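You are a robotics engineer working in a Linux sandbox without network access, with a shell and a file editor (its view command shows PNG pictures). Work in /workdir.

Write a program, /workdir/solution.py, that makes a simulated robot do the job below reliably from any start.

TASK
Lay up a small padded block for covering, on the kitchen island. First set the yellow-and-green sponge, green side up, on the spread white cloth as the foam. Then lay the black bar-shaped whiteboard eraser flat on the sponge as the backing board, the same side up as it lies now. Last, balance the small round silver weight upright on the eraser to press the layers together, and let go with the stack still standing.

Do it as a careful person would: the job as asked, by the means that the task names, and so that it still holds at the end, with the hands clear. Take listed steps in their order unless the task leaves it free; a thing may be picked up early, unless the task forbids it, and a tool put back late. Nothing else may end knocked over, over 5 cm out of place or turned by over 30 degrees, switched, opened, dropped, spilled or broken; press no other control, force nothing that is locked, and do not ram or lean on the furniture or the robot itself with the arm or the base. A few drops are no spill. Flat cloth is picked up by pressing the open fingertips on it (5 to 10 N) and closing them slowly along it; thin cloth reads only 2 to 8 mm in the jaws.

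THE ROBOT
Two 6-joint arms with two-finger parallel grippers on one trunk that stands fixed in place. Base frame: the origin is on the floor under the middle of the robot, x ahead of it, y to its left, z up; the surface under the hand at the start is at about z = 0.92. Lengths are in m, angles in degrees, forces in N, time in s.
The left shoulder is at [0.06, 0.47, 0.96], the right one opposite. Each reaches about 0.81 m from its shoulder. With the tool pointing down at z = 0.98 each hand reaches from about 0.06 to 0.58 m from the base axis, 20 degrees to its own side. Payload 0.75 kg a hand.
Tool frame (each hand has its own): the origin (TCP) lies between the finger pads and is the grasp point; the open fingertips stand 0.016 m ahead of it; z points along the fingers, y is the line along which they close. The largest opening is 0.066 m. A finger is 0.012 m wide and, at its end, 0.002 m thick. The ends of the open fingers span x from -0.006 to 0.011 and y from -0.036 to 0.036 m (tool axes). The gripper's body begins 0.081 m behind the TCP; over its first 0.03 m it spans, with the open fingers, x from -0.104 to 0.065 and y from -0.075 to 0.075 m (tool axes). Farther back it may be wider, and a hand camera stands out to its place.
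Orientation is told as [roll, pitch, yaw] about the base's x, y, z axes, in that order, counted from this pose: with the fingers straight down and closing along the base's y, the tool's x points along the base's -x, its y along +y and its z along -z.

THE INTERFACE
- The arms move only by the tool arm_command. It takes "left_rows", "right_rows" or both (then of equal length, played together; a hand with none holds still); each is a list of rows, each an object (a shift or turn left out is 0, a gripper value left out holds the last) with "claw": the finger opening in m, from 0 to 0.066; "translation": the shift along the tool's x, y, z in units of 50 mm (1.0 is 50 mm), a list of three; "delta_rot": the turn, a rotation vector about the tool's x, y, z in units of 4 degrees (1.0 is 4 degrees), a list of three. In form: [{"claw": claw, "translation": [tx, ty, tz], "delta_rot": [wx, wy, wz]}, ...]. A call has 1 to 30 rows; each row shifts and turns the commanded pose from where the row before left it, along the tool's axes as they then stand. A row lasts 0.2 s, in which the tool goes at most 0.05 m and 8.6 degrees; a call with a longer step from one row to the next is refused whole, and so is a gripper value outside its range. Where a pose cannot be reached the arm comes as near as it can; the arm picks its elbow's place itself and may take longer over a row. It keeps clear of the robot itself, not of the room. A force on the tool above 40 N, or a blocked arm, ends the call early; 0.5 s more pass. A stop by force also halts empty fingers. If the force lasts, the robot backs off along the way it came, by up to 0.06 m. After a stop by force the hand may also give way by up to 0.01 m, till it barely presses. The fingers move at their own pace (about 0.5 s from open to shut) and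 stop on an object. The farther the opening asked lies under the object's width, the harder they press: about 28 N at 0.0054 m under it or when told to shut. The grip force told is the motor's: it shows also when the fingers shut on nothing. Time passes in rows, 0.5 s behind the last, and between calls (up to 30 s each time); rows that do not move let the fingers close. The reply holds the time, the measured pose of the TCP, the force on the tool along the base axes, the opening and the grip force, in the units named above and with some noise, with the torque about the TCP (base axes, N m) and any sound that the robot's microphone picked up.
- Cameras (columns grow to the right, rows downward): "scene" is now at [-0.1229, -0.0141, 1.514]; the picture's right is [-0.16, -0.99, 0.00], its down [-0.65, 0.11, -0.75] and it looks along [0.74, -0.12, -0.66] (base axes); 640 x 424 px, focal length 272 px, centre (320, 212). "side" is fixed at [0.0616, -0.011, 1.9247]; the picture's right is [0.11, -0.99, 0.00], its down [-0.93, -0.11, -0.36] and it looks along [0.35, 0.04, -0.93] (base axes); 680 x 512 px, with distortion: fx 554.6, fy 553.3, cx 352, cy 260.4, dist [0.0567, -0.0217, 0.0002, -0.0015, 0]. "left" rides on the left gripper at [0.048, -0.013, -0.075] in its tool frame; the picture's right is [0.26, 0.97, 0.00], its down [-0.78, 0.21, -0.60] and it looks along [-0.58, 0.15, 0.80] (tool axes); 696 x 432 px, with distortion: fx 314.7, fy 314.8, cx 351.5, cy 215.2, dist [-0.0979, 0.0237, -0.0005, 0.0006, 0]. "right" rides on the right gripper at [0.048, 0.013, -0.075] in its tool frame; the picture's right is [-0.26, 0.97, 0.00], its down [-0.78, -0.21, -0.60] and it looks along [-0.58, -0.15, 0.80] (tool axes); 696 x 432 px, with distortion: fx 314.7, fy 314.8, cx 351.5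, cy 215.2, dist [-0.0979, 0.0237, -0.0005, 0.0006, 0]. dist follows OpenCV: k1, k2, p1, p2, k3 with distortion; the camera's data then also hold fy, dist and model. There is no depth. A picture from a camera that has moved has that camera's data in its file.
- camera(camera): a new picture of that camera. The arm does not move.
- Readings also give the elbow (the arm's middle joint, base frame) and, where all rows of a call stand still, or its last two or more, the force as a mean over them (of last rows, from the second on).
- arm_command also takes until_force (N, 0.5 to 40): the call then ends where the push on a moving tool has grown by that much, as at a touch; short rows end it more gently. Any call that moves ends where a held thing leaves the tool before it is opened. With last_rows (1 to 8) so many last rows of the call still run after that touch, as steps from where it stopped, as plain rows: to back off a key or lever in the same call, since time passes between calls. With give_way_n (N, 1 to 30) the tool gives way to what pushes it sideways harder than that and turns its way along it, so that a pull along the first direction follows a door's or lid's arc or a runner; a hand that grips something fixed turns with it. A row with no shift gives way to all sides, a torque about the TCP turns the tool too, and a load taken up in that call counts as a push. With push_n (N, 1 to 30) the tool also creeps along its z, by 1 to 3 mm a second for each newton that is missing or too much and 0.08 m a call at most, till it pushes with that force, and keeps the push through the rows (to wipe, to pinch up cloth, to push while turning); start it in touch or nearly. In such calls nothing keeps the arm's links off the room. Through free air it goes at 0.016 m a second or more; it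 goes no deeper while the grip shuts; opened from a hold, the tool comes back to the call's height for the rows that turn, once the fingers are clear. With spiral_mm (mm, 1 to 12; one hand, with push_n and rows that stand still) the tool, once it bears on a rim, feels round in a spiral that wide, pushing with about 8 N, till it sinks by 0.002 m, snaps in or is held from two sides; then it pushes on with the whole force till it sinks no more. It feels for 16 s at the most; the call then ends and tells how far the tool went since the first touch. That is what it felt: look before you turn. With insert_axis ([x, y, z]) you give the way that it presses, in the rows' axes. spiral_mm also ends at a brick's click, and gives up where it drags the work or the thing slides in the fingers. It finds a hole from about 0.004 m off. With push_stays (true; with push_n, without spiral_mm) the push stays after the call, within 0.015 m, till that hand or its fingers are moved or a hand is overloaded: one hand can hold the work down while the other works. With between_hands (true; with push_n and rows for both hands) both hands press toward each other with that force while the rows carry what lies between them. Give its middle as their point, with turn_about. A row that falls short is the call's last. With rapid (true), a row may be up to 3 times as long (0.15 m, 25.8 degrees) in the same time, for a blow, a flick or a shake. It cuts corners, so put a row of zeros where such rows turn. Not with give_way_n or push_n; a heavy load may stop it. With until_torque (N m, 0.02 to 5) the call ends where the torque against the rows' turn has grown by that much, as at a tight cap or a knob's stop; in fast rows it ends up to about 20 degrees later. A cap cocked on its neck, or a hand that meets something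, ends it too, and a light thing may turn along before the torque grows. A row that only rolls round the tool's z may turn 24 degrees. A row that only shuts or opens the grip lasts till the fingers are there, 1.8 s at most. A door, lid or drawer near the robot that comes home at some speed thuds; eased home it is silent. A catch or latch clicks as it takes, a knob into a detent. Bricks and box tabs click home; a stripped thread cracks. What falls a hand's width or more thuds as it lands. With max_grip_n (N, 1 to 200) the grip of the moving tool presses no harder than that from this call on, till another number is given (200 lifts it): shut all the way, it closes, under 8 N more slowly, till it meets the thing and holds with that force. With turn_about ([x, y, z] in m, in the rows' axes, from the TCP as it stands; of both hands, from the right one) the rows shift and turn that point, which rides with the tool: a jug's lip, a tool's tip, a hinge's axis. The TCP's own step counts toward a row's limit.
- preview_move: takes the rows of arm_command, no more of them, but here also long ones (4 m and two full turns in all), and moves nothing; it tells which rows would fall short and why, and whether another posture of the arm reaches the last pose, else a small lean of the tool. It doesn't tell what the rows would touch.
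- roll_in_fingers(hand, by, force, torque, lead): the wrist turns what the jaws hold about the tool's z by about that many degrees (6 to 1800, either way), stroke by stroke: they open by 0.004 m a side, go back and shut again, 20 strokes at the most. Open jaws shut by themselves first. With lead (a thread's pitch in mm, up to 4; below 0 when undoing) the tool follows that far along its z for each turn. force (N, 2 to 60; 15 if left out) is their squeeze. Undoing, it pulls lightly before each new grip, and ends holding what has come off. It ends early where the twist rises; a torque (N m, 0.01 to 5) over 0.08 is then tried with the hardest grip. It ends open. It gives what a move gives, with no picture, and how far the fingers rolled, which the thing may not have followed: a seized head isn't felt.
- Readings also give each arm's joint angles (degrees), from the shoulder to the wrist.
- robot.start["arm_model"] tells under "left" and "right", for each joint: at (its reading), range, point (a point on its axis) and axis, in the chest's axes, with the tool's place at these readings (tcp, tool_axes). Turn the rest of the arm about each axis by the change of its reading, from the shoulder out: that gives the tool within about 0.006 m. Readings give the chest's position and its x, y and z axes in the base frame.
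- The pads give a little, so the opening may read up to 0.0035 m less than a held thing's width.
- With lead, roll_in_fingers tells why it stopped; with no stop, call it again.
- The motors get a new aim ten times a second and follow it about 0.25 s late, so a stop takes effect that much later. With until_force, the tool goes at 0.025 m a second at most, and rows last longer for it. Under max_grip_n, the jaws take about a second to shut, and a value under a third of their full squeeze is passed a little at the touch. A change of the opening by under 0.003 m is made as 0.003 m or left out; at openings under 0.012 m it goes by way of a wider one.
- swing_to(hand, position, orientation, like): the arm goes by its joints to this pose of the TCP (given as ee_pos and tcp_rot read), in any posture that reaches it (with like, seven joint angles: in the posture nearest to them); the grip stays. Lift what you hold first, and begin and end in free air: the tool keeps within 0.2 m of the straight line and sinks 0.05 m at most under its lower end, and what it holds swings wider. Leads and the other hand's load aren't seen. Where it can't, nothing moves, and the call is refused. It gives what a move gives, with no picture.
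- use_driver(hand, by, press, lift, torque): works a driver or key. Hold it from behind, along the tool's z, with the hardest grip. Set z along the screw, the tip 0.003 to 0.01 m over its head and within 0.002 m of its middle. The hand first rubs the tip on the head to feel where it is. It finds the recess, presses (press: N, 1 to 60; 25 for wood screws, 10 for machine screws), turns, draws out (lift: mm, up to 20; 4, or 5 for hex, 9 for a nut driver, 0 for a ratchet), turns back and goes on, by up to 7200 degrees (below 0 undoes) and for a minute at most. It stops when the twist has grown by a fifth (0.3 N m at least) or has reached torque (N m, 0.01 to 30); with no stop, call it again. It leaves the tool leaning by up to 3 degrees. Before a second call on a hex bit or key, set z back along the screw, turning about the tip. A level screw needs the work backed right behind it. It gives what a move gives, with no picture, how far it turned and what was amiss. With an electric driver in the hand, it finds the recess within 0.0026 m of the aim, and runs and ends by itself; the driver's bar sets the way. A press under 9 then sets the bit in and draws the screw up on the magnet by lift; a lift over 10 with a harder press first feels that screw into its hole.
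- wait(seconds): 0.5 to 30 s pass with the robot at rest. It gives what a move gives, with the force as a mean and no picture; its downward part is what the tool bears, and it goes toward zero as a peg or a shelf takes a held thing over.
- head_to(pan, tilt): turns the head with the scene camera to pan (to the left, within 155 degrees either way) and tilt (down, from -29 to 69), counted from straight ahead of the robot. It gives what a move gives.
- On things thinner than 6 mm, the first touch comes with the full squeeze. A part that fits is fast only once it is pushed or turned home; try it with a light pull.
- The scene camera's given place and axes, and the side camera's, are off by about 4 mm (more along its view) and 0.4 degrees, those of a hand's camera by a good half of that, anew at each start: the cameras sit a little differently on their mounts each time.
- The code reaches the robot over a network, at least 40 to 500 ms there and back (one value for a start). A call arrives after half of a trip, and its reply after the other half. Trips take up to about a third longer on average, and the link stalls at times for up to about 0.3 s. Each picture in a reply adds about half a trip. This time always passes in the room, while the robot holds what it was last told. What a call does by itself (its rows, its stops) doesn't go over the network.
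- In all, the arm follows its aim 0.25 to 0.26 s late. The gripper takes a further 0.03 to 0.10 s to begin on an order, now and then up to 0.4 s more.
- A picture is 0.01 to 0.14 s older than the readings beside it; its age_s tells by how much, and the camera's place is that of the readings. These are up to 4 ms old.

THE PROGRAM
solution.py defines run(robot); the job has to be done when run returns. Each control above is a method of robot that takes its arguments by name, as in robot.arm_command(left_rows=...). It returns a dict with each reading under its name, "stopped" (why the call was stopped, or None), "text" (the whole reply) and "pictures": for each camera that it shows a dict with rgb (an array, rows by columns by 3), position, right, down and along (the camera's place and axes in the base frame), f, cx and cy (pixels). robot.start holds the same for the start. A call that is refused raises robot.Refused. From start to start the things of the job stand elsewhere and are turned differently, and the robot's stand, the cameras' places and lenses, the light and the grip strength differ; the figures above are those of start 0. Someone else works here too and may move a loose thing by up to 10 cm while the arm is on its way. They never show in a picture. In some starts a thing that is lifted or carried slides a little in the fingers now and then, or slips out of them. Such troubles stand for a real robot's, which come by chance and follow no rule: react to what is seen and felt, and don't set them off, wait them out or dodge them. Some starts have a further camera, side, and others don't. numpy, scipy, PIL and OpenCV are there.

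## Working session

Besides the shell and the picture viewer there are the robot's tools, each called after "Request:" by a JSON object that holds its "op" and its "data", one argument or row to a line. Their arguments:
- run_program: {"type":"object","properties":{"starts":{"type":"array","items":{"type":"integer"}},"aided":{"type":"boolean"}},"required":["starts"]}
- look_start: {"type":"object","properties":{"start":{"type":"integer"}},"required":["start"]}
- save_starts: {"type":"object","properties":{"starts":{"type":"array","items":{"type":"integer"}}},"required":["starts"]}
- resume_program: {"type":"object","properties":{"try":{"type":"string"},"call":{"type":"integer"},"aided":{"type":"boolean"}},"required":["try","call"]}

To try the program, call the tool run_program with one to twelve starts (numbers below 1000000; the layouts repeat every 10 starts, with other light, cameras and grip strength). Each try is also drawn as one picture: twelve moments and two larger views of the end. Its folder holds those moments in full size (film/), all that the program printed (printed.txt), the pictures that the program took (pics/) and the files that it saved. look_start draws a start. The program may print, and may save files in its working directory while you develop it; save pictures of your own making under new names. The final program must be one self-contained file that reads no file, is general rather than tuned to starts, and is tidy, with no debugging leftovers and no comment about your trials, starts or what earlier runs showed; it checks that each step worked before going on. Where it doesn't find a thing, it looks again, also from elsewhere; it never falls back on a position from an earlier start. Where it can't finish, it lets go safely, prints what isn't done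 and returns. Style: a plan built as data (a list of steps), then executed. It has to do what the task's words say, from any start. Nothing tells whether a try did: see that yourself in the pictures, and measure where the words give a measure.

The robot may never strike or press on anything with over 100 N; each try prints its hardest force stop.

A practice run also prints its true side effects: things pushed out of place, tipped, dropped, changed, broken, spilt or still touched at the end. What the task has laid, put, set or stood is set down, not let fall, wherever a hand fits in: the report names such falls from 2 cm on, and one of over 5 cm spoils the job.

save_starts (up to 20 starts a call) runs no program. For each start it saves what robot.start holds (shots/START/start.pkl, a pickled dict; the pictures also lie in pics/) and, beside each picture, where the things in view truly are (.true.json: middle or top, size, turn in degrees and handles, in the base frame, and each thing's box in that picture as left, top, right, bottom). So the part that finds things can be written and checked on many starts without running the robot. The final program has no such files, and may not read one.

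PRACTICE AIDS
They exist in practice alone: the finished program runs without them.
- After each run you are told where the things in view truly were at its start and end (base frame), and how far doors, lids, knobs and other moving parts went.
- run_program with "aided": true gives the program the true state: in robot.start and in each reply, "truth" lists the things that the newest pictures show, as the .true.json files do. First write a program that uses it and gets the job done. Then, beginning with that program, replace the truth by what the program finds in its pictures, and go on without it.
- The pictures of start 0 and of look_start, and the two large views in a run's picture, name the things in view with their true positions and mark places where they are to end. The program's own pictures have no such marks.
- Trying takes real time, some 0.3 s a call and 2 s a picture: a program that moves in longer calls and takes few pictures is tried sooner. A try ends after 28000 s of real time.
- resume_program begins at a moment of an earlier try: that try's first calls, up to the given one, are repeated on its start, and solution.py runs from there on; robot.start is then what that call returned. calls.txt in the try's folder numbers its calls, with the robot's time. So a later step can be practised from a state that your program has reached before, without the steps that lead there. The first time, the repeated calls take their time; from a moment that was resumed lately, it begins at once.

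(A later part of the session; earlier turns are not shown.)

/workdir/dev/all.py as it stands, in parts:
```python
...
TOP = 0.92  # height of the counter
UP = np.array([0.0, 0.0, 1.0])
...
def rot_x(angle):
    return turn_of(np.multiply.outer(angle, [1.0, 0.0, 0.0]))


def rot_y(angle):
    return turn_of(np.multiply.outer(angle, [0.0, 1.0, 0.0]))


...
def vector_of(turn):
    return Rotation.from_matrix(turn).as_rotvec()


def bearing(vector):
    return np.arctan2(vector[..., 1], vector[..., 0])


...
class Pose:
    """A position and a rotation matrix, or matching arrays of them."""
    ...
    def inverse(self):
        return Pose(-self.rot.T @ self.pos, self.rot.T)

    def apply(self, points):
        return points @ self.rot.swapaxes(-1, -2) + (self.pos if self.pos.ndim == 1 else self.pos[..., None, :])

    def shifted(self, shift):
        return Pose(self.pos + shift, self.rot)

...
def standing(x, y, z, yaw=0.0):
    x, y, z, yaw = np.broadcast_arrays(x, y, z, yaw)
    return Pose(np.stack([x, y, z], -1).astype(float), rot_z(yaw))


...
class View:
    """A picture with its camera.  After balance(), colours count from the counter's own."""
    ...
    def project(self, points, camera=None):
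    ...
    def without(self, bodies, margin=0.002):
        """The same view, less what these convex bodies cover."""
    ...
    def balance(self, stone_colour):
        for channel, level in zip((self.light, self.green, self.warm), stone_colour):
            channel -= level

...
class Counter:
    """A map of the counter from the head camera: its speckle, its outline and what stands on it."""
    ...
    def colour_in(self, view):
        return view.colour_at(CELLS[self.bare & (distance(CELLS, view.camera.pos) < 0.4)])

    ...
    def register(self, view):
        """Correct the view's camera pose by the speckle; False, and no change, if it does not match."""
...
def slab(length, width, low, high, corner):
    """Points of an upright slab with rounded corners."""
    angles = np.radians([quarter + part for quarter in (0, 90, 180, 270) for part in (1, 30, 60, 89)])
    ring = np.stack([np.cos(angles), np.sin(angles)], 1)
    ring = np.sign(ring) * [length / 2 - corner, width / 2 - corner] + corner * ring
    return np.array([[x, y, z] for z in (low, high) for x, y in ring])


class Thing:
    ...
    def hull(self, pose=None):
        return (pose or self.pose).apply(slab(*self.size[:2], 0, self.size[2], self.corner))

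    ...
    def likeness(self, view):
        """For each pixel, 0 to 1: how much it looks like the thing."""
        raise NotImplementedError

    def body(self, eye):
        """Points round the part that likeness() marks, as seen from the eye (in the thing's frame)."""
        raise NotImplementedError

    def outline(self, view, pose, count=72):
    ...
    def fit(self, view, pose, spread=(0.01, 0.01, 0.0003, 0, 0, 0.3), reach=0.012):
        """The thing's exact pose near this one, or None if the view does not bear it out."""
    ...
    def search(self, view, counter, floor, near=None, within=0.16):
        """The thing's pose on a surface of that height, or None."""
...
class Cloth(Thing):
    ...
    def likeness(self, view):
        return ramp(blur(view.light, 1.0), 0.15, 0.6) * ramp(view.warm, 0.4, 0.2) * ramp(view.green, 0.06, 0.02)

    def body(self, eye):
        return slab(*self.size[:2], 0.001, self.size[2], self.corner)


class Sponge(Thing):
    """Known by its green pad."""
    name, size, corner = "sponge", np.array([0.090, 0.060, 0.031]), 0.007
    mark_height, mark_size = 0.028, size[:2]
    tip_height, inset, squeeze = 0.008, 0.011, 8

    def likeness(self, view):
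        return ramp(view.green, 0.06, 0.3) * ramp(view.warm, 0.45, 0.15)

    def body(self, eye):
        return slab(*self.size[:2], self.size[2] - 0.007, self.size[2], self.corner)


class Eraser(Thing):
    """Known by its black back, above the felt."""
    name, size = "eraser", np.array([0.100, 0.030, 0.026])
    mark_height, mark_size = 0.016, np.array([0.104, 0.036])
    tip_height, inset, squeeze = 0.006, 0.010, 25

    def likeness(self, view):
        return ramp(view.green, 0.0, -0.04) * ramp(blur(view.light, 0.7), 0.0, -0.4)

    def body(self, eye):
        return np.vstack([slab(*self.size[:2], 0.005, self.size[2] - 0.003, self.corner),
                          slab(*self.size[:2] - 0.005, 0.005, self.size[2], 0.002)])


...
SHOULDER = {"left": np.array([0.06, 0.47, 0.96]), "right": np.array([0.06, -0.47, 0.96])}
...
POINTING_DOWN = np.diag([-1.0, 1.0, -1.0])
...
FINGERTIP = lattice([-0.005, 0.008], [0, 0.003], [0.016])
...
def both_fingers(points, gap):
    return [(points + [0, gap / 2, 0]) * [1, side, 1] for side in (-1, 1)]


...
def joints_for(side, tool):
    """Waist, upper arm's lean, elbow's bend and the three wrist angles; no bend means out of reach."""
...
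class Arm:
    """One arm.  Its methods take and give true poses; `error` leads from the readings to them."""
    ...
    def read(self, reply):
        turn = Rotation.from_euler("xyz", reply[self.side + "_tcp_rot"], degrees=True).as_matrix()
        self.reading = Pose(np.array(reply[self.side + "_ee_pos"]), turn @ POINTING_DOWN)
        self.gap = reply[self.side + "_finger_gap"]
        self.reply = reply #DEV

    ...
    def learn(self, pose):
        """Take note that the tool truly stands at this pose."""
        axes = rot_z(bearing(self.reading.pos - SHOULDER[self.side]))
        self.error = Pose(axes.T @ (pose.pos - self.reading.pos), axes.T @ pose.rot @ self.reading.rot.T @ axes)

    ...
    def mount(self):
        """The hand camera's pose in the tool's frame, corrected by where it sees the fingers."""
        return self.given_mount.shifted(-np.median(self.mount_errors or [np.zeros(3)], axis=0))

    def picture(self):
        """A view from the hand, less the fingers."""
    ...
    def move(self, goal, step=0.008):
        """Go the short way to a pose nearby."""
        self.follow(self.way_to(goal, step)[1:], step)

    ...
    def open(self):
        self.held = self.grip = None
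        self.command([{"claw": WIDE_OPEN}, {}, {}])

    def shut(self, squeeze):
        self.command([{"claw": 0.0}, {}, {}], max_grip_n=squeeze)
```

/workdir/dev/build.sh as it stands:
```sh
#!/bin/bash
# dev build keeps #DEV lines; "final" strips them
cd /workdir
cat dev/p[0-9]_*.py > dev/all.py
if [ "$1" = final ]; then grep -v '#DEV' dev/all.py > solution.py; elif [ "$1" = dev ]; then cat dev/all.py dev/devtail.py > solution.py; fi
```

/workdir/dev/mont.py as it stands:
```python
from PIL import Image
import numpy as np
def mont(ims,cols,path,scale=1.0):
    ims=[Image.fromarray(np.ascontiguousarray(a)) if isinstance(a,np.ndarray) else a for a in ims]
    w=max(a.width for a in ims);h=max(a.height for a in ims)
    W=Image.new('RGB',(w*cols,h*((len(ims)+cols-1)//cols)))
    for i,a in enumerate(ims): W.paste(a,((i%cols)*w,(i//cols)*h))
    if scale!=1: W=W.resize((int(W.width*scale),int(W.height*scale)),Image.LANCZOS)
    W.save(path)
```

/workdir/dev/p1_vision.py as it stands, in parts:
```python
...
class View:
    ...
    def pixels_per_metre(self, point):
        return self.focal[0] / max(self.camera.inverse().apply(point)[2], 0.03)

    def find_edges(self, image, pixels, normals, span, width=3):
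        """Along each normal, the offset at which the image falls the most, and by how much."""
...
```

View /workdir/pics/m0.png

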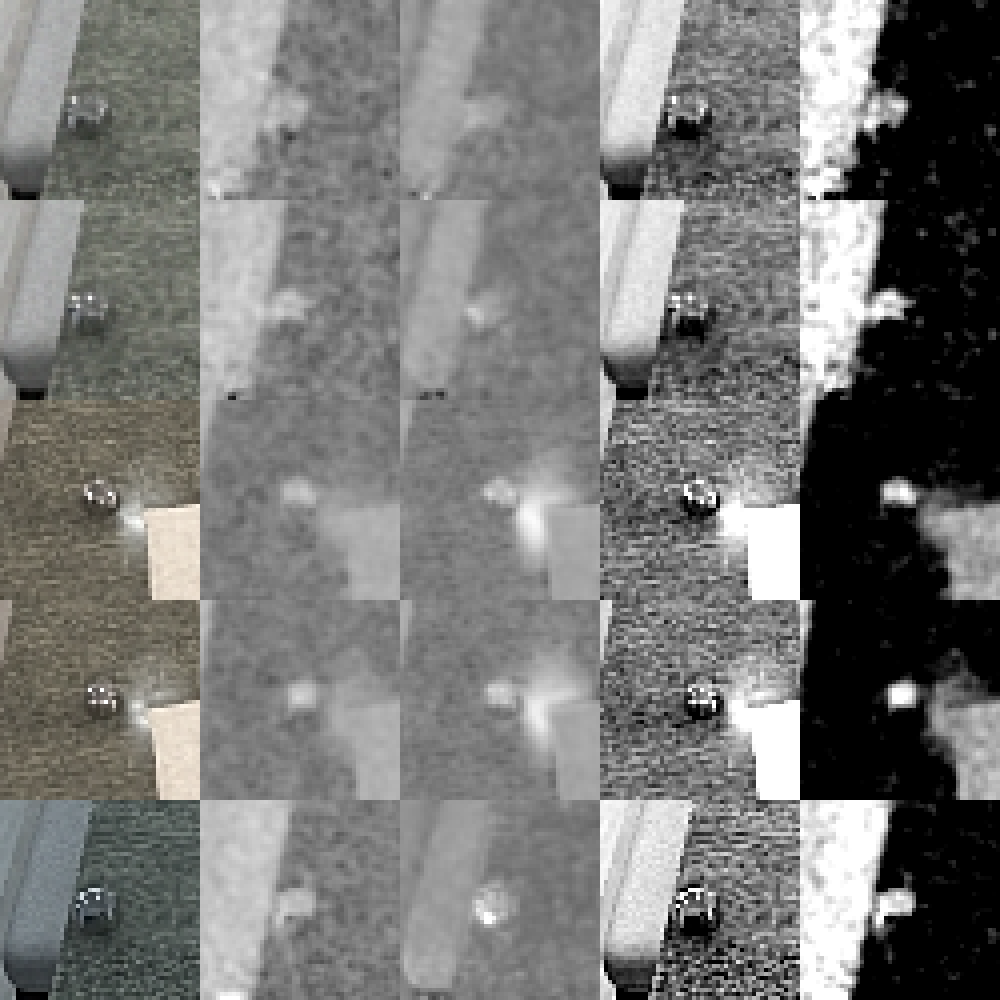

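```bash
cd /workdir; cat > dev/t10.py <<'E'
import sys,pickle,json,glob,time; sys.path.insert(0,'/workdir/dev')
from all import *
from mont import mont
np.set_printoptions(precision=1,suppress=True,linewidth=200)
CL={'sponge':Sponge,'whiteboard eraser':Eraser,'napkin weight':Weight,'dish cloth':Cloth}
class Stub:
    def camera(self,camera): return {'pictures':{camera:self.pic}}
def draw(a,v,th,p,col):
    for u in v.project(p.apply(th.outline(v,p)[0])): cv2.circle(a,(int(round(u[0])),int(round(u[1]))),1,col,-1)
def items():
  for s in (0,2,4,9):
    log,T=pickle.load(open(f'/workdir/runs/005_start{s}/log.pkl','rb'))
    r=Stub(); r.start=pickle.load(open(f'/workdir/shots/{s}/start.pkl','rb'))
    sv=View(log[0]['pic']); C=Counter(sv); arms={h:Arm(r,h) for h in SHOULDER}
    for e in log[1:]:
        if e['tag']=='claw': continue
        a=arms[e['side']]; r.pic=e['pic']; a.gap=e['gap']
        t0=time.time(); v=a.picture(); col=C.colour_in(v); v.balance(col); ok=C.register(v)
        if ok: a.learn(v.camera@a.mount.inverse())
        yield s,e,T,C,sv,a,v,ok,time.time()-t0
if __name__=='__main__':
    ims={k:[] for k in CL}; keep=[]
    for s,e,T,C,sv,a,v,ok,dt in items():
        th=CL[e['tag']](); t=T[e['tag']]
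        p=th.search(v,C,TOP,np.array(t['centre']))
        im=e['pic']['rgb'].copy(); im[v.clear==0]//=2; im[v.clear==0,2]+=60
        line=f"{s} {e['tag'][:3]} {ok} {getattr(v,'quality',None)} {dt:.1f}s fs {a.fsup:.2f} m {np.array(a.mount_errors[-1:])*1000} err {a.error.pos*1000} {np.degrees(vector_of(a.error.rot))} {th.scores[:2]} {getattr(th,'last',None)}"
        if p is not None: draw(im,v,th,p,(255,0,0)); line+=f" {(p.pos-t['centre'])[:2]*1000} z {(p.pos[2]-TOP)*1000:.1f} yaw {np.degrees(p.yaw)%180:.1f}"
        print(line); ims[e['tag']].append(im)
    for k,l in ims.items(): mont(l,4,f'/workdir/pics/h_{k[:3]}.png',0.62)
E
python3 dev/t10.py
```

```text
0 spo True (171, 217) 0.2s fs 0.97 m [[-0.2 -0.   0. ]] err [-5.3 -6.1  4.4] [ 2.3 -0.9  5.8] [1.0] (0.46, 1.0, 1.0)
0 spo True (173, 218) 0.2s fs 0.97 m [[-0.2 -0.   0. ]] err [-5.7 -6.8  3.4] [ 2.5 -1.1  5.4] [0.99] (0.32, 1.0, 1.0)
0 spo True (144, 150) 0.2s fs 0.91 m [[-0.2 -0.1  0.3]] err [-6.2 -8.1  4.6] [ 2.8 -1.9  5.6] [1.0] (0.46, 1.0, 1.0)
0 spo True (127, 130) 0.2s fs 0.94 m [[-0.2 -0.1  0.3]] err [-5.9 -8.   3.2] [ 2.9 -1.8  5. ] [1.0] (0.46, 1.0, 1.0)
0 whi True (182, 187) 0.2s fs 0.98 m [[-0.2 -0.   0.2]] err [-7.3 -2.4  4.3] [ 2.5 -0.9  5.3] [0.93] (0.61, 1.0, 1.0) [-4.7 -9.8] z 0.3 yaw 108.1
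0 whi True (125, 130) 0.2s fs 0.97 m [[-0.2 -0.   0.2]] err [-7.8 -2.6  3.1] [ 2.4 -1.1  4.8] [0.96] (0.56, 1.0, 1.0) [ -4.5 -10.8] z 0.2 yaw 107.9
0 whi True (216, 220) 0.2s fs 0.86 m [[-0.3 -0.1  0.4]] err [-7.8 -2.7  3.5] [ 2.6 -1.5  5.5] [0.93, 0.46] (0.75, 0.99, 1.0) [-1.9 -9.5] z 0.3 yaw 108.2
0 whi True (121, 122) 0.2s fs 0.88 m [[-0.2 -0.1  0. ]] err [-8.1 -3.2  2.7] [ 2.5 -1.6  4.9] [0.93, 0.35] (0.84, 0.99, 0.99) [-2.2 -9.6] z 0.6 yaw 109.1
0 nap True (191, 218) 0.2s fs 0.95 m [[-2.2 -2.7  0.6]] err [ -1.2 -11.5   5.9] [-3.9 -2.8  2.7] [0.88, 0.42] (0.49, 0.9, 1.0) [-1.  -6.6] z -0.1 yaw 0.0
0 nap True (193, 217) 0.2s fs 0.94 m [[-2.2 -2.7  0.5]] err [ -0.5 -10.6   6.2] [-3.9 -2.6  2.9] [0.83, 0.36] (0.47, 0.85, 1.0) [-5.7 -7.4] z -0.2 yaw 0.0
0 nap True (138, 163) 0.2s fs 0.88 m [[-2.1 -2.7  0.7]] err [ -3.7 -10.4   5.9] [-3.9 -2.5  2.4] [0.85, 0.4] (0.61, 0.99, 1.0) [-5.  -5.9] z -0.2 yaw 0.0
0 nap True (91, 115) 0.2s fs 0.94 m [[-2.2 -2.7  0.7]] err [-3.  -9.8  5.2] [-3.7 -2.3  2.6] [0.85, 0.45] (0.62, 0.99, 1.0) [-5.2 -5.9] z -0.3 yaw 0.0
0 dis True (203, 219) 0.2s fs 0.98 m [[-0.2 -0.1  0.1]] err [-8.1 -4.1  3.8] [-0.8 -1.2  4.4] [0.75] (0.74, 1.0, 0.87) [-4.4 -6.2] z 0.0 yaw 4.4
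0 dis True (103, 105) 0.2s fs 0.98 m [[-0.1 -0.1 -0. ]] err [-8.7 -4.7  2.6] [-0.7 -1.3  4. ] [0.65] (0.41, 0.97, 0.77)
2 spo True (209, 220) 0.2s fs 0.94 m [[-2.2  2.7  3.5]] err [  6.8 -10.9  -0.1] [ 4.6  0.9 -0.1] [0.97] (0.55, 1.0, 0.99)
2 spo True (185, 193) 0.2s fs 0.94 m [[-2.2  2.7  3.5]] err [  6.6 -12.3  -0.5] [ 4.6  0.8 -0.6] [0.92] (0.67, 0.95, 1.0) [ 5.6 -1.4] z 1.0 yaw 68.5
2 spo True (198, 213) 0.2s fs 0.92 m [[-2.2  2.7  3.5]] err [  5.2 -10.7  -1.3] [ 4.1  1.4 -0.4] [1.0] (0.45, 1.0, 1.0)
2 spo True (201, 213) 0.2s fs 0.94 m [[-2.2  2.7  3.5]] err [  5.5 -12.5  -1.5] [ 4.4  1.3 -0.9] [0.97] (0.46, 1.0, 0.97)
2 whi True (220, 220) 0.2s fs 0.97 m [[-2.2  2.8  3.4]] err [ 5.6 -2.2  0.7] [ 4.9  0.8 -0.9] [0.89] (0.96, 1.0, 1.0) [ 7.4 -0.9] z 0.1 yaw 67.7
2 whi True (220, 220) 0.2s fs 0.97 m [[-2.2  2.7  3.5]] err [ 5.4 -2.8  0.5] [ 4.7  0.8 -1.8] [0.92] (0.92, 1.0, 1.0) [ 7.5 -0.9] z -0.0 yaw 67.3
2 whi True (219, 220) 0.2s fs 0.91 m [[-2.2  2.7  3.6]] err [ 3.8 -3.1  0.8] [ 4.5  1.3 -0.8] [0.92, 0.43] (0.75, 1.0, 1.0) [ 7.7 -0.9] z -0.1 yaw 67.4
2 whi True (139, 142) 0.2s fs 0.89 m [[-2.2  2.7  3.5]] err [ 3.7 -3.5  0.5] [ 4.4  1.2 -1.7] [0.87, 0.4] (0.73, 1.0, 0.97) [ 7.6 -1.2] z -0.0 yaw 67.1
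2 nap True (208, 220) 0.2s fs 0.97 m [[ 1.5 -2.  -5.4]] err [ 6.7  9.3 -4.5] [-1.4  2.3 -0.2] [0.72, 0.22] (0.59, 0.8, 0.92) [ 4.4 -2.8] z -0.1 yaw 0.0
2 nap True (199, 220) 0.2s fs 0.97 m [[ 1.5 -2.  -5.4]] err [ 6.9  9.6 -4.5] [-1.4  2.3 -0.1] [0.58] (0.46, 0.58, 1.0) [8.4 0.9] z -0.1 yaw 0.0
2 nap True (206, 217) 0.2s fs 0.97 m [[ 1.5 -2.  -5.3]] err [ 4.8  8.7 -6.5] [-1.6  1.9 -0.2] [0.81, 0.4] (0.14, 0.12, 1.0)
2 nap True (140, 153) 0.2s fs 1.00 m [[ 1.5 -2.1 -5.3]] err [ 4.7  8.6 -6.1] [-1.5  1.9 -0.1] [0.81, 0.65] (0.56, 0.9, 0.93) [ 59.3 -46.4] z -0.1 yaw 0.0
2 dis True (220, 220) 0.2s fs 0.95 m [[-2.2  2.7  3.3]] err [  1.2 -12.5  -2.7] [ 4.   1.4 -1.2] [0.71, 0.22] (0.71, 1.0, 0.84) [ 5.9 -0.6] z -0.1 yaw 3.2
2 dis True (101, 101) 0.2s fs 0.98 m [[-2.2  2.7  3.3]] err [  1.1 -14.5  -2.5] [ 4.   1.3 -1.7] [0.62] (0.74, 0.97, 0.74) [ 8.4 -0.4] z -0.2 yaw 3.1
4 spo True (169, 220) 0.2s fs 0.97 m [[-3.   1.2  2. ]] err [-4.  -0.3 -0.1] [2.2 1.3 3.3] [1.0, 1.0] (0.5, 1.0, 1.0)
4 spo True (148, 182) 0.2s fs 0.97 m [[-3.   1.2  2.1]] err [-5.4 -0.8 -0.6] [2.2 0.9 3. ] [0.99] (0.55, 1.0, 1.0)
4 spo True (186, 220) 0.2s fs 0.98 m [[-3.   1.2  2.1]] err [-5.8 -1.1 -2. ] [2.5 1.1 3.5] [1.0] (0.49, 1.0, 1.0)
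4 spo True (168, 196) 0.2s fs 0.95 m [[-3.   1.2  2. ]] err [-5.5 -1.5 -2.2] [2.7 1.2 3. ] [0.99] (0.53, 1.0, 1.0)
4 whi True (209, 220) 0.2s fs 0.95 m [[-3.   1.3  2. ]] err [-4.5  0.   1.8] [3.6 1.2 3.5] [0.94] (0.88, 1.0, 1.0) [-5.3  1.6] z 0.4 yaw 119.3
4 whi True (219, 220) 0.2s fs 0.89 m [[-3.   1.3  2. ]] err [-4.6  1.   1.3] [3.7 1.1 2.8] [0.92] (0.91, 0.98, 1.0) [-5.3  1.5] z 0.3 yaw 119.5
4 whi True (216, 219) 0.2s fs 0.92 m [[-3.   1.3  2. ]] err [-6.  -1.   1.4] [3.7 1.1 3.4] [0.88] (0.94, 0.98, 1.0) [-4.   1.9] z -0.0 yaw 118.5
4 whi True (210, 215) 0.2s fs 0.97 m [[-3.   1.2  2.1]] err [-5.4 -0.5  1.1] [3.9 1.1 2.6] [0.91] (0.94, 0.95, 1.0) [-3.8  2. ] z 0.2 yaw 118.6
4 nap True (214, 220) 0.2s fs 0.94 m [[ 1.7  3.9 -6. ]] err [-5.9 -1.6 -4.3] [1.1 1.3 0.1] [0.78, 0.16] (0.57, 0.81, 1.0) [-10.5   3.5] z -0.2 yaw 0.0
4 nap True (190, 209) 0.2s fs 0.97 m [[ 1.7  3.9 -6. ]] err [-6.6 -2.1 -3.3] [ 1.2  1.3 -0.2] [] None
4 nap True (123, 133) 0.2s fs 0.83 m [[ 1.7  3.9 -6.1]] err [-9.4 -4.6 -6.4] [1.3 0.5 0.5] [0.5, 0.29] (0.86, 0.97, 0.29) [-103.1   -6.3] z -0.0 yaw 0.0
4 nap True (89, 99) 0.2s fs 0.70 m [[ 1.7  3.9 -6.1]] err [-9.2 -5.2 -5. ] [1.5 0.7 0.4] [0.4, 0.28] (0.6, 0.63, 0.23) [ -78.8 -124.9] z 0.0 yaw 0.0
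4 dis True (218, 220) 0.2s fs 0.97 m [[-3.   1.2  2. ]] err [-5.5 -3.2 -1.8] [2.  1.2 1.8] [0.75, 0.24] (0.88, 1.0, 0.85) [-3.   3.3] z -0.2 yaw 4.4
4 dis True (114, 114) 0.2s fs 0.97 m [[-3.   1.2  2. ]] err [-5.7 -2.8 -2.6] [2.1 1.2 1.5] [0.66] (0.45, 0.99, 0.77)
9 spo True (216, 220) 0.2s fs 1.00 m [[-1.9 -0.7  1.2]] err [-3.3 -4.5  1.8] [ 2.7 -0.2  2.8] [1.0] (0.46, 1.0, 1.0)
9 spo True (149, 159) 0.2s fs 0.98 m [[-1.9 -0.7  1.2]] err [-2.8 -5.3  2. ] [ 2.8 -0.1  2. ] [1.0] (0.54, 1.0, 1.0)
9 spo True (215, 220) 0.2s fs 0.86 m [[-1.9 -0.7  1.4]] err [-2.9 -5.4  1.7] [ 2.5 -0.7  2.7] [1.0] (0.49, 1.0, 1.0)
9 spo True (185, 190) 0.2s fs 0.89 m [[-1.9 -0.7  1.5]] err [-3.  -5.9  1.6] [ 2.6 -0.8  2. ] [0.96] (0.54, 1.0, 0.98)
9 whi True (204, 206) 0.2s fs 1.00 m [[-2.  -0.7  1.2]] err [-3.5 -1.1  1.4] [ 3.7 -0.1  2.4] [0.92] (0.85, 1.0, 1.0) [ 0.9 -2.8] z -0.1 yaw 120.5
9 whi True (177, 195) 0.2s fs 0.98 m [[-2.  -0.7  1.3]] err [-3.5 -1.2  1.5] [ 3.8 -0.1  1.6] [0.93] (0.85, 1.0, 1.0) [ 0.9 -2.7] z -0.0 yaw 120.6
9 whi True (41, 49) 0.1s fs 0.80 m [[-1.9 -0.7  1.5]] err [-5.8 -1.3  0.8] [ 3.  -1.7  2.3] [0.81] (0.74, 0.87, 1.0) [ 1.  -2.3] z -0.2 yaw 120.7
9 whi True (25, 31) 0.1s fs 0.74 m [[-1.9 -0.7  1.4]] err [-2.7 -2.8  2. ] [ 3.6 -0.1  2. ] [0.85] (0.79, 0.92, 0.98) [ 2.4 -2.4] z 0.2 yaw 120.9
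9 nap True (216, 219) 0.2s fs 0.95 m [[ 1.2  2.5 -0.1]] err [ 4.1  2.6 -1. ] [ 1.1  0.9 -2.4] [0.85, 0.39] (0.5, 0.9, 1.0) [ 2.3 -4.5] z -0.2 yaw 0.0
9 nap True (214, 218) 0.2s fs 0.97 m [[ 1.2  2.5 -0.2]] err [ 4.   2.7 -0.9] [ 1.2  0.9 -2.5] [0.81, 0.31] (0.53, 0.88, 1.0) [ 2.5 -4.9] z -0.2 yaw 0.0
9 nap True (207, 210) 0.2s fs 0.80 m [[ 1.2  2.5 -0.1]] err [ 3.4  1.  -0.7] [ 1.   1.  -2.4] [0.77, 0.54] (0.47, 0.84, 1.0) [ 0.7 -0.9] z -0.1 yaw 0.0
9 nap True (158, 160) 0.2s fs 0.82 m [[ 1.2  2.5 -0.1]] err [ 3.3  0.9 -1. ] [ 1.   1.1 -2.6] [0.77, 0.59] (0.5, 0.87, 1.0) [ 0.9 -0.6] z -0.2 yaw 0.0
9 dis True (147, 160) 0.2s fs 0.97 m [[ 1.2  2.5 -0.2]] err [ 4.6 -2.3 -3.2] [ 2.4  1.1 -2.2] [0.74] (0.78, 1.0, 0.86) [ 2.2 -2.9] z -0.1 yaw 5.8
9 dis True (36, 39) 0.1s fs 0.98 m [[ 1.2  2.5 -0.3]] err [ 4.6 -2.8 -3.2] [ 2.5  0.9 -2.4] [0.63] (0.79, 1.0, 0.72) [-0.7 -6.1] z -0.2 yaw 0.9
```

```bash
cd /workdir; sed -i 's/        if p is not None: draw(im,v,th,p,(255,0,0)); line/        if p is None and hasattr(th,"lastpose"): draw(im,v,th,th.lastpose,(255,0,255))\n        if p is not None: draw(im,v,th,p,(255,0,0)); line/' dev/t10.py; python3 dev/t10.py >/dev/null
```

```text
(no output)
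```

View /workdir/pics/h_spo.png

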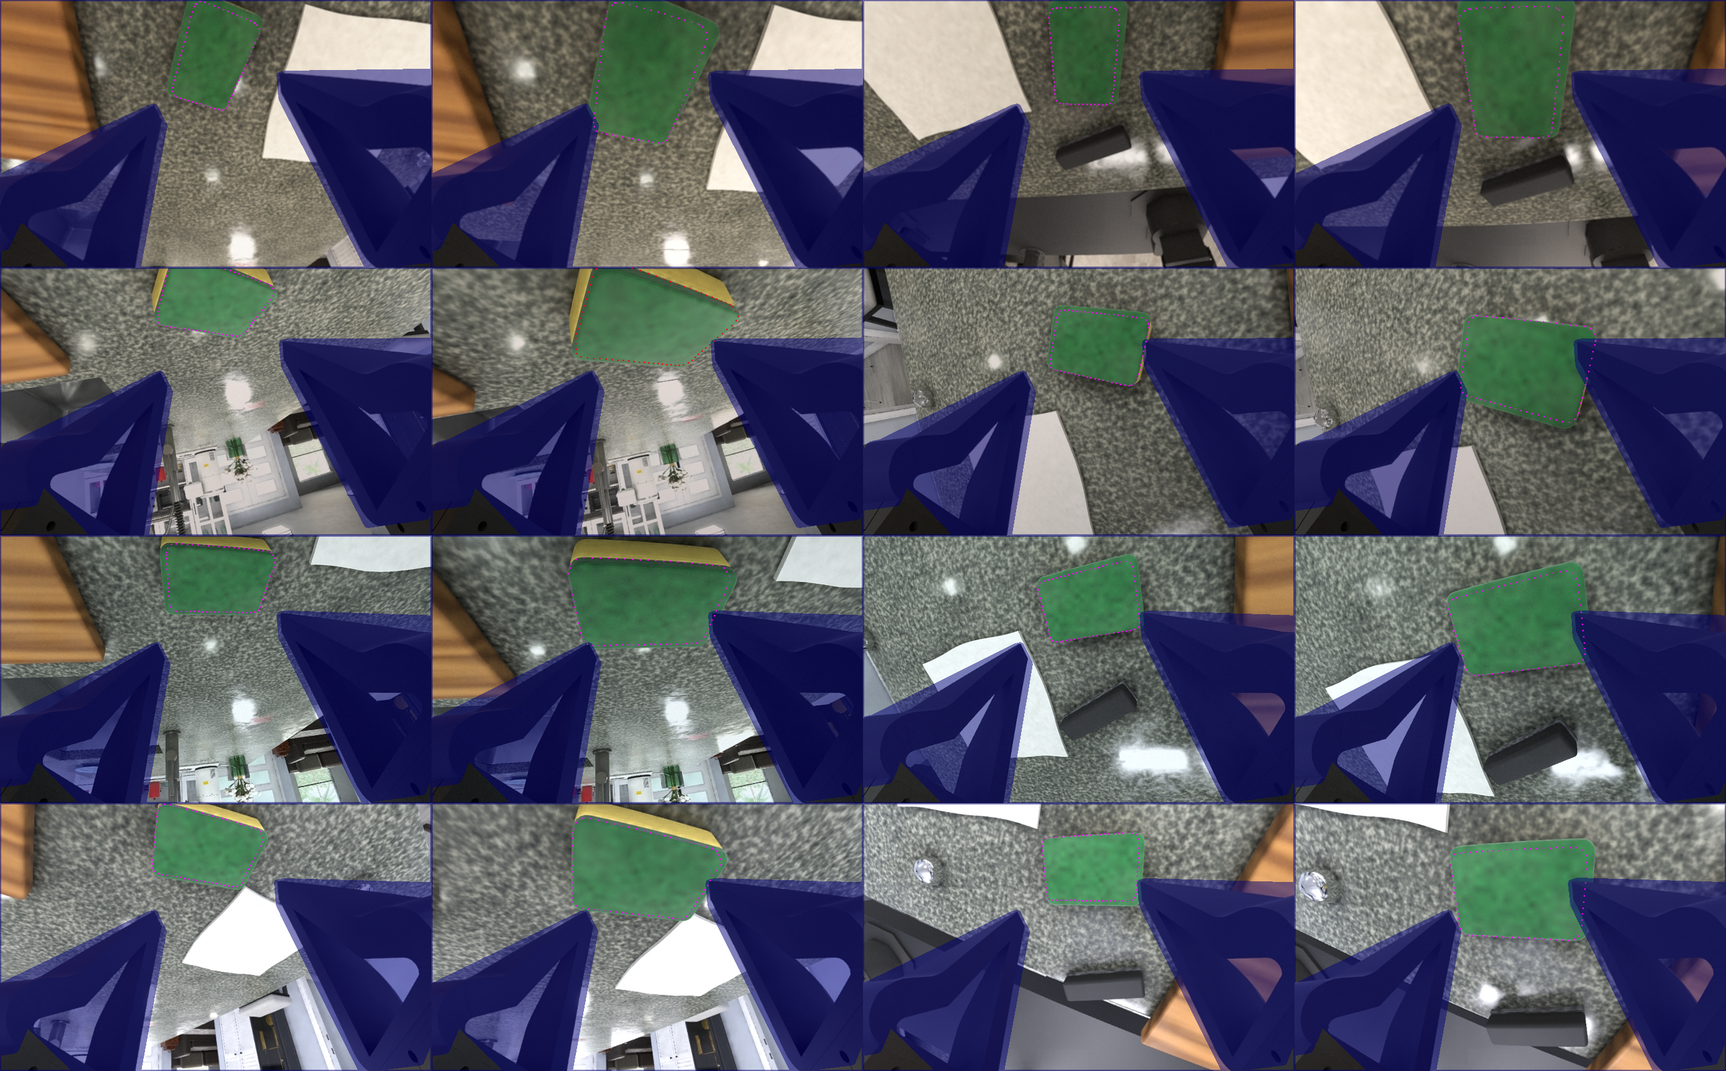

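```bash
cd /workdir; cat > dev/t11.py <<'E'
import sys; sys.path.insert(0,'/workdir/dev')
from t10 import *
np.set_printoptions(precision=4,suppress=True,linewidth=200)
data=[x for x in items()]
def multi(tag,body,p0,sig):
    th=CL[tag](); groups={}
    for s,e,T,C,sv,a,v,ok,dt in data:
        if e['tag']==tag:
            th.least_support=0.2
            p=th.search(v,C,TOP,np.array(T[tag]['centre']),0.03)
            if p is not None: groups.setdefault(s,[]).append((v,th.likeness(v),p))
    for s,G in list(groups.items()):
        x=np.concatenate([p0,[*G[0][2].pos[:2],G[0][2].yaw]]); n=len(p0)
        for span in (0.008,0.004,0.002,0.002):
            obs=[]
            for v,L,_ in G:
                pose=standing(x[n],x[n+1],TOP,x[n+2]); pts=body(x[:n])
                local=(v.camera.inverse()@pose).apply(pts); idx=ConvexHull(local[:,:2]/local[:,2:]).vertices
                A,B=idx,np.roll(idx,-1); ln=np.linalg.norm(pts[B]-pts[A],axis=1); m=(np.arange(100)+.5)/100*ln.sum(); k=np.searchsorted(ln.cumsum(),m); f=((m-ln.cumsum()[k]+ln[k])/ln[k])[:,None]
                A,B=A[k],B[k]; P=pose.apply(pts[A]*(1-f)+pts[B]*f); uv=v.project(P); d=v.project(P+1e-3*pose.rot.dot((pts[B]-pts[A]).T).T)-uv
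                N=d[:,::-1]*[1,-1]/np.linalg.norm(d,axis=1,keepdims=True)
                o,fall=v.find_edges(L,uv,N,max(2,int(span*v.pixels_per_metre(pose.pos))),3); g=fall>0.25
                obs.append((v,A[g],B[g],f[g],(uv+o[:,None]*N)[g],N[g]))
            def res(x):
                pose=standing(x[n],x[n+1],TOP,x[n+2]); pts=body(x[:n])
                return np.concatenate([((v.project(pose.apply(pts[A]*(1-f)+pts[B]*f))-E)*N).sum(1) for v,A,B,f,E,N in obs]+[(x[:n]-p0)/sig])
            r=least_squares(res,x,loss='soft_l1',x_scale=0.001); x=r.x
        print(tag,s,len(G),x[:n]*1000,'med px',np.median(np.abs(r.fun)).round(2))
multi('sponge',lambda p:slab(p[0],p[1],p[2],p[3],p[4]),np.array([.094,.064,.024,.032,.005]),0.003)
multi('whiteboard eraser',lambda p:np.vstack([slab(p[0],p[1],p[2],p[3],p[4]),slab(p[0]-p[5],p[1]-p[5],p[2],p[6],0.002)]),np.array([.1,.03,.005,.023,.004,.005,.026]),0.003)
for f in ['0','2','4']:
    print([t for t in json.load(open(f'/workdir/shots/{f}/pics/000_side.true.json'))['things'] if t['name']=='sponge'])
E
python3 dev/t11.py
```

```text
sponge 0 4 [96.5419 65.9107 24.0782 30.6111  7.8369] med px 0.2
sponge 2 4 [93.6877 64.4025 26.03   31.0421  7.1646] med px 0.31
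sponge 4 4 [94.9613 64.5647 24.3767 30.3092  8.0604] med px 0.36
sponge 9 4 [94.7593 64.798  29.0236 30.5628  7.8072] med px 0.18
whiteboard eraser 0 4 [101.4331  31.1492   0.2513  22.6111   3.9353   5.      26.    ] med px 0.44
whiteboard eraser 2 4 [100.1233  30.6825   0.1579  22.1865   4.6496   5.0398  26.6419] med px 0.25
whiteboard eraser 4 4 [100.9905  30.4391  -1.1095  21.7959   3.8327   5.      26.    ] med px 0.42
whiteboard eraser 9 4 [99.4041 29.532  -1.9548 23.0783  2.6741  5.     26.    ] med px 0.45
[{'name': 'sponge', 'centre': [0.491, -0.319, 0.936], 'corners': [[0.54, -0.297, 0.937], [0.452, -0.282, 0.949], [0.442, -0.341, 0.923], [0.53, -0.356, 0.923]], 'top_z': 0.952, 'box': [517, 225, 563, 282]}]
[{'name': 'sponge', 'centre': [0.692, -0.238, 0.936], 'corners': [[0.736, -0.208, 0.949], [0.681, -0.185, 0.923], [0.648, -0.269, 0.923], [0.703, -0.291, 0.937]], 'top_z': 0.952, 'box': [203, 235, 246, 292]}]
[{'name': 'sponge', 'centre': [0.645, -0.267, 0.936], 'corners': [[0.675, -0.312, 0.923], [0.674, -0.222, 0.923], [0.615, -0.222, 0.923], [0.615, -0.312, 0.937]], 'top_z': 0.952, 'box': [302, 330, 343, 360]}]
```

```bash
cd /workdir; python3 - <<'E'
p='dev/p2_things.py'; s=open(p).read()
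s=s.replace('"sponge", np.array([0.090, 0.060, 0.031]), 0.007','"sponge", np.array([0.095, 0.065, 0.031]), 0.008')
s=s.replace("self.size[2] - 0.007, self.size[2], self.corner)","self.size[2] - 0.006, self.size[2] - 0.0004, self.corner)")
s=s.replace('"""Known by its black back, above the felt."""','"""Known by its black."""')
s=s.replace('''np.vstack([slab(*self.size[:2], 0.005, self.size[2] - 0.003, self.corner),
                          slab(*self.size[:2] - 0.005, 0.005, self.size[2], 0.002)])''','''np.vstack([slab(*self.size[:2], 0, self.size[2] - 0.0035, self.corner),
                          slab(*self.size[:2] - 0.005, 0, self.size[2], 0.002)])''')
open(p,'w').write(s)
E
cat > dev/exp1.py <<'E'

import pickle
from PIL import Image
def grip_for(thing, tilt, roll=0.0):
    rot = rot_x(roll) @ rot_y(-tilt) @ POINTING_DOWN
    pos = -rot @ [0.0015, 0, 0.016 - thing.inset]
    tips = Pose(pos, rot).apply(np.vstack(both_fingers(FINGERTIP, thing.size[1])))
    pos[..., 2] += thing.tip_height - tips[..., 2].min(-1)
    return Pose(pos, rot)
class X:
    def __init__(s,robot):
        np.set_printoptions(precision=1,suppress=True,linewidth=200)
        s.robot=robot; s.arms={h:Arm(robot,h) for h in SHOULDER}; s.log=[]
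        for a in s.arms.values(): a.move(a.rest,0.03)
        robot.head_to(pan=0,tilt=42)
        s.sv=View(robot.camera(camera='scene')['pictures']['scene']); s.C=Counter(s.sv)
    def look(s,a,tag='',hide=[]):
        v=a.picture(); w=v.without(hide); col=s.C.colour_in(w) or a.stone_colour; a.stone_colour=col; v.balance(col)
        ok=s.C.register(w); v.camera=w.camera
        if ok: a.learn(v.camera@a.mount.inverse())
        else: print('no reg')
        s.log.append(tag)
        return v
    def find(s,a,th,tag):
        v=s.look(a,tag); p=th.fit(v,th.pose) or th.search(v,s.C,TOP,th.pose.pos)
        if p is not None:
            if np.cos(p.yaw-th.pose.yaw)<0: p=p@standing(0,0,0,np.pi)
            th.pose=p
        tips=(th.pose.inverse()@a.pose).apply(np.array([[0.0015,-a.gap/2,0.016],[0.0015,a.gap/2,0.016]]))
        print(len(s.log),tag,p is not None,th.last,'pos',th.pose.pos*1000,round(np.degrees(th.pose.yaw),1),'tips',tips.ravel()*1000,'gap',a.gap,'bend',round(np.degrees(joints_for(a.side,a.reading)[2])),'F',a.reply[a.side+'_wrist_force'])
def run(robot):
    x=X(robot); sp=Sponge(); sp.pose=sp.search(x.sv,x.C,TOP); a=x.arms['right']
    b=bearing(sp.pose.pos-SHOULDER['right'])
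    if np.cos(sp.pose.yaw-b)<0: sp.pose=sp.pose@standing(0,0,0,np.pi)
    g=grip_for(sp,np.radians(5)); up=lambda h,y=0:sp.pose@g.shifted(np.array([0,y,h]))
    a.move(up(0.08),0.025); x.find(a,sp,'high')
    for e in (0,0.0015,0.003,0.005):
        print('== offset',e)
        a.move(up(0.045,e)); x.find(a,sp,'h45')
        a.move(up(0.030,e)); x.find(a,sp,'h30')
        a.move(up(0.015,e),0.004); x.find(a,sp,'h15')
        a.move(up(0.0,e),0.004); x.find(a,sp,'h0')
        a.shut(8); print('gap',a.gap,a.reply['right_gripper_force'])
        p0=a.pose
        try:
            a.move(p0.shifted(0.03*UP)); x.look(a,'lifted',[sp.hull(sp.pose.shifted(0.03*UP))]); print('lifted gap',a.gap)
            a.move(p0)
        except Trouble as t: print(t)
        a.open(); a.move(a.pose.shifted(0.06*UP)); x.find(a,sp,'after')
E
dev/build.sh; cat dev/all.py dev/exp1.py > solution.py
```

```text
(no output)
```

Request:
{"op": "run_program", "data": {
  "starts": [7],
  "aided": true
}}

```text
start 7: the program ran to its end; ended at 109 s after 66 calls; force stops 0; side effects: sponge tipped; sponge is still touched; picture: runs/009_start7/film.png
truly, at the start (base frame, m): sponge middle [0.496, -0.306, 0.936]; dish cloth middle [0.523, -0.082, 0.923], its own corners [[0.41, 0.007, 0.924], [0.431, -0.189, 0.923], [0.629, -0.168, 0.923], [0.607, 0.028, 0.923]], 100% lying open; whiteboard eraser middle [0.337, -0.159, 0.933], turned 25.0 degrees; napkin weight middle [0.47, 0.133, 0.933], turned -18.0 degrees; squeezed lime wedge middle [0.464, -0.52, 0.952], turned -90.0 degrees; squeezed lime wedge middle [0.494, -0.58, 0.952], turned -40.0 degrees; butcher block board middle [0.424, -0.645, 0.932], turned -90.0 degrees; squeezed lime wedge middle [0.464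, -0.64, 0.952], turned 10.0 degrees
truly, at the end (base frame, m): sponge middle [0.501, -0.312, 1.005]; dish cloth middle [0.523, -0.082, 0.923], its own corners [[0.41, 0.007, 0.924], [0.431, -0.189, 0.923], [0.629, -0.168, 0.923], [0.607, 0.028, 0.923]], 100% lying open; whiteboard eraser middle [0.337, -0.159, 0.933], turned 25.0 degrees; napkin weight middle [0.47, 0.133, 0.933], turned -18.0 degrees; squeezed lime wedge middle [0.464, -0.52, 0.952], turned -90.0 degrees; squeezed lime wedge middle [0.494, -0.58, 0.952], turned -40.0 degrees; squeezed lime wedge middle [0.464, -0.64, 0.952], turned 10.0 degrees; butcher block board middle [0.424, -0.645, 0.932], turned -90.0 degrees
ap 0.0661 bend 71 F [3.9, 0.4, 6.3]
gap 0.0498 5.1
lifted gap 0.0483
7 after True (1.0, 1.0, 0.98) pos [ 505.6 -299.5  918.9] 19.0 tips [  0.7 -32.4  68.    1.2  33.7  68.2] gap 0.0661 bend 62 F [-0.2, -0.4, -8.8]
== offset 0.0015
8 h45 True (1.0, 1.0, 0.98) pos [ 505.8 -299.4  918.7] 19.0 tips [  1.5 -31.5  56.9   1.6  34.6  56.6] gap 0.0661 bend 64 F [3.1, 0.8, 6.4]
9 h30 True (0.98, 1.0, 1.0) pos [ 506.  -299.5  919. ] 19.1 tips [  1.4 -31.3  38.6   1.5  34.8  38.7] gap 0.0661 bend 66 F [3.4, 2.3, 6.5]
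10 h15 True (0.83, 0.99, 0.98) pos [ 506.5 -300.8  919.1] 19.0 tips [  1.4 -31.3  22.7   1.2  34.8  22.5] gap 0.0661 bend 69 F [-2.8, -0.9, 4.0]
11 h0 True (0.55, 0.94, 0.93) pos [ 509.4 -306.5  919.2] 19.5 tips [  0.1 -26.1  11.8   0.9  40.   11.4] gap 0.0661 bend 70 F [3.3, 0.0, 8.2]
gap 0.0433 5.3
lifted gap 0.0365
13 after False (0.0, 0.0, 1.0) pos [ 509.4 -306.5  919.2] 19.5 tips [ -0.5 -27.2  70.8   0.4  38.5  70.7] gap 0.0657 bend 61 F [-1.4, -0.1, -9.7]
== offset 0.003
14 h45 False (0.0, 0.0, 0.98) pos [ 509.4 -306.5  919.2] 19.5 tips [  2.7 -29.   54.6   2.6  36.7  54.7] gap 0.0657 bend 63 F [3.1, 1.5, 6.6]
15 h30 False (0.0, 0.0, 1.0) pos [ 509.4 -306.5  919.2] 19.5 tips [  1.4 -30.9  38.7   1.5  34.8  38.8] gap 0.0657 bend 66 F [2.7, 1.6, 6.5]
16 h15 False (0.0, 0.0, 0.98) pos [ 509.4 -306.5  919.2] 19.5 tips [  1.4 -30.   23.4   1.3  35.7  23.4] gap 0.0657 bend 69 F [2.6, -0.1, 6.8]
17 h0 False (0.0, 0.0, 0.96) pos [ 509.4 -306.5  919.2] 19.5 tips [  1.  -30.2   8.8   0.9  35.5   8.8] gap 0.0657 bend 71 F [3.0, 1.0, 6.7]
gap 0.0391 5.2
lifted gap 0.0376
19 after False (0.0, 0.0, 1.0) pos [ 509.4 -306.5  919.2] 19.5 tips [ -0.  -30.1  66.    0.   35.6  66. ] gap 0.0657 bend 62 F [-0.9, -0.6, -8.7]
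== offset 0.005
20 h45 False (0.0, 0.0, 0.98) pos [ 509.4 -306.5  919.2] 19.5 tips [  2.1 -28.4  58.2   1.9  37.3  58. ] gap 0.0657 bend 63 F [3.3, 1.1, 6.6]
21 h30 False (0.0, 0.0, 1.0) pos [ 509.4 -306.5  919.2] 19.5 tips [  1.4 -26.9  37.8   1.3  38.8  37.8] gap 0.0657 bend 66 F [3.5, 0.4, 5.9]
22 h15 False (0.0, 0.0, 0.98) pos [ 509.4 -306.5  919.2] 19.5 tips [  1.3 -28.7  24.4   1.5  37.   24.5] gap 0.0657 bend 68 F [3.5, 1.5, 7.1]
23 h0 False (0.0, 0.0, 0.94) pos [ 509.4 -306.5  919.2] 19.5 tips [  1.  -28.3   7.9   1.   37.4   8. ] gap 0.0657 bend 70 F [3.1, 0.9, 7.0]
gap 0.0414 4.8
lifted gap 0.0414
25 after False (0.0, 0.0, 0.98) pos [ 509.4 -306.5  919.2] 19.5 tips [  1.3 -28.8  66.4   1.3  37.3  66.6] gap 0.0661 bend 61 F [-1.1, 0.5, -8.7]
```

```bash
cd /workdir; head -12 runs/009_start7/printed.txt; ls runs/009_start7/pics | head -40; cat > dev/show.py <<'E'
import sys,glob; sys.path.insert(0,'/workdir/dev')
from mont import mont; from PIL import Image
run=sys.argv[1]; fs=sorted(glob.glob(f'/workdir/runs/{run}/pics/*.png')+glob.glob(f'/workdir/runs/{run}/pics/*.jpg'))
idx=eval(sys.argv[2]); cols=int(sys.argv[3]) if len(sys.argv)>3 else 4; sc=float(sys.argv[4]) if len(sys.argv)>4 else 0.55
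print([fs[i].split('/')[-1] for i in idx if i<len(fs)])
mont([Image.open(fs[i]).convert('RGB') for i in idx if i<len(fs)],cols,'/workdir/pics/m0.png',sc)
E
python3 dev/show.py 009_start7 'range(3,15)'
```

```text
1 high True (1.0, 1.0, 0.88) pos [ 502.4 -298.1  919.2] 18.5 tips [ 11.6 -30.3  86.   14.5  35.7  88. ] gap 0.0661 bend 58 F [-18.3, -7.6, -5.7]
== offset 0
2 h45 True (0.98, 1.0, 0.98) pos [ 502.9 -297.8  918.8] 18.6 tips [  1.  -34.4  54.3   1.5  31.7  53.9] gap 0.0661 bend 65 F [21.5, 7.1, 4.7]
3 h30 True (0.98, 1.0, 1.0) pos [ 502.9 -297.8  919. ] 18.6 tips [  1.1 -31.5  39.4   0.8  34.6  39.7] gap 0.0661 bend 67 F [1.5, 1.5, 6.5]
4 h15 True (0.96, 1.0, 1.0) pos [ 502.7 -298.   919.2] 18.7 tips [  1.1 -33.7  23.7   1.3  32.4  23.8] gap 0.0661 bend 70 F [2.8, 2.3, 7.3]
5 h0 True (1.0, 0.99, 0.97) pos [ 503.2 -298.4  919.4] 18.6 tips [  1.1 -33.2   7.7   1.4  32.9   7.8] gap 0.0661 bend 71 F [3.9, 0.4, 6.3]
gap 0.0498 5.1
lifted gap 0.0483
7 after True (1.0, 1.0, 0.98) pos [ 505.6 -299.5  918.9] 19.0 tips [  0.7 -32.4  68.    1.2  33.7  68.2] gap 0.0661 bend 62 F [-0.2, -0.4, -8.8]
== offset 0.0015
8 h45 True (1.0, 1.0, 0.98) pos [ 505.8 -299.4  918.7] 19.0 tips [  1.5 -31.5  56.9   1.6  34.6  56.6] gap 0.0661 bend 64 F [3.1, 0.8, 6.4]
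9 h30 True (0.98, 1.0, 1.0) pos [ 506.  -299.5  919. ] 19.1 tips [  1.4 -31.3  38.6   1.5  34.8  38.7] gap 0.0661 bend 66 F [3.4, 2.3, 6.5]
000_left.json
000_left.png
000_right.json
000_right.png
000_scene.json
000_scene.png
000_side.json
000_side.png
005_scene.json
005_scene.png
007_right.json
007_right.png
010_right.json
010_right.png
012_right.json
012_right.png
015_right.json
015_right.png
017_right.json
017_right.png
022_right.json
022_right.png
027_right.json
027_right.png
029_right.json
029_right.png
031_right.json
031_right.png
034_right.json
034_right.png
036_right.json
036_right.png
040_right.json
040_right.png
045_right.json
045_right.png
048_right.json
048_right.png
050_right.json
050_right.png
['000_side.png', '005_scene.png', '007_right.png', '010_right.png', '012_right.png', '015_right.png', '017_right.png', '022_right.png', '027_right.png', '029_right.png', '031_right.png', '034_right.png']
```

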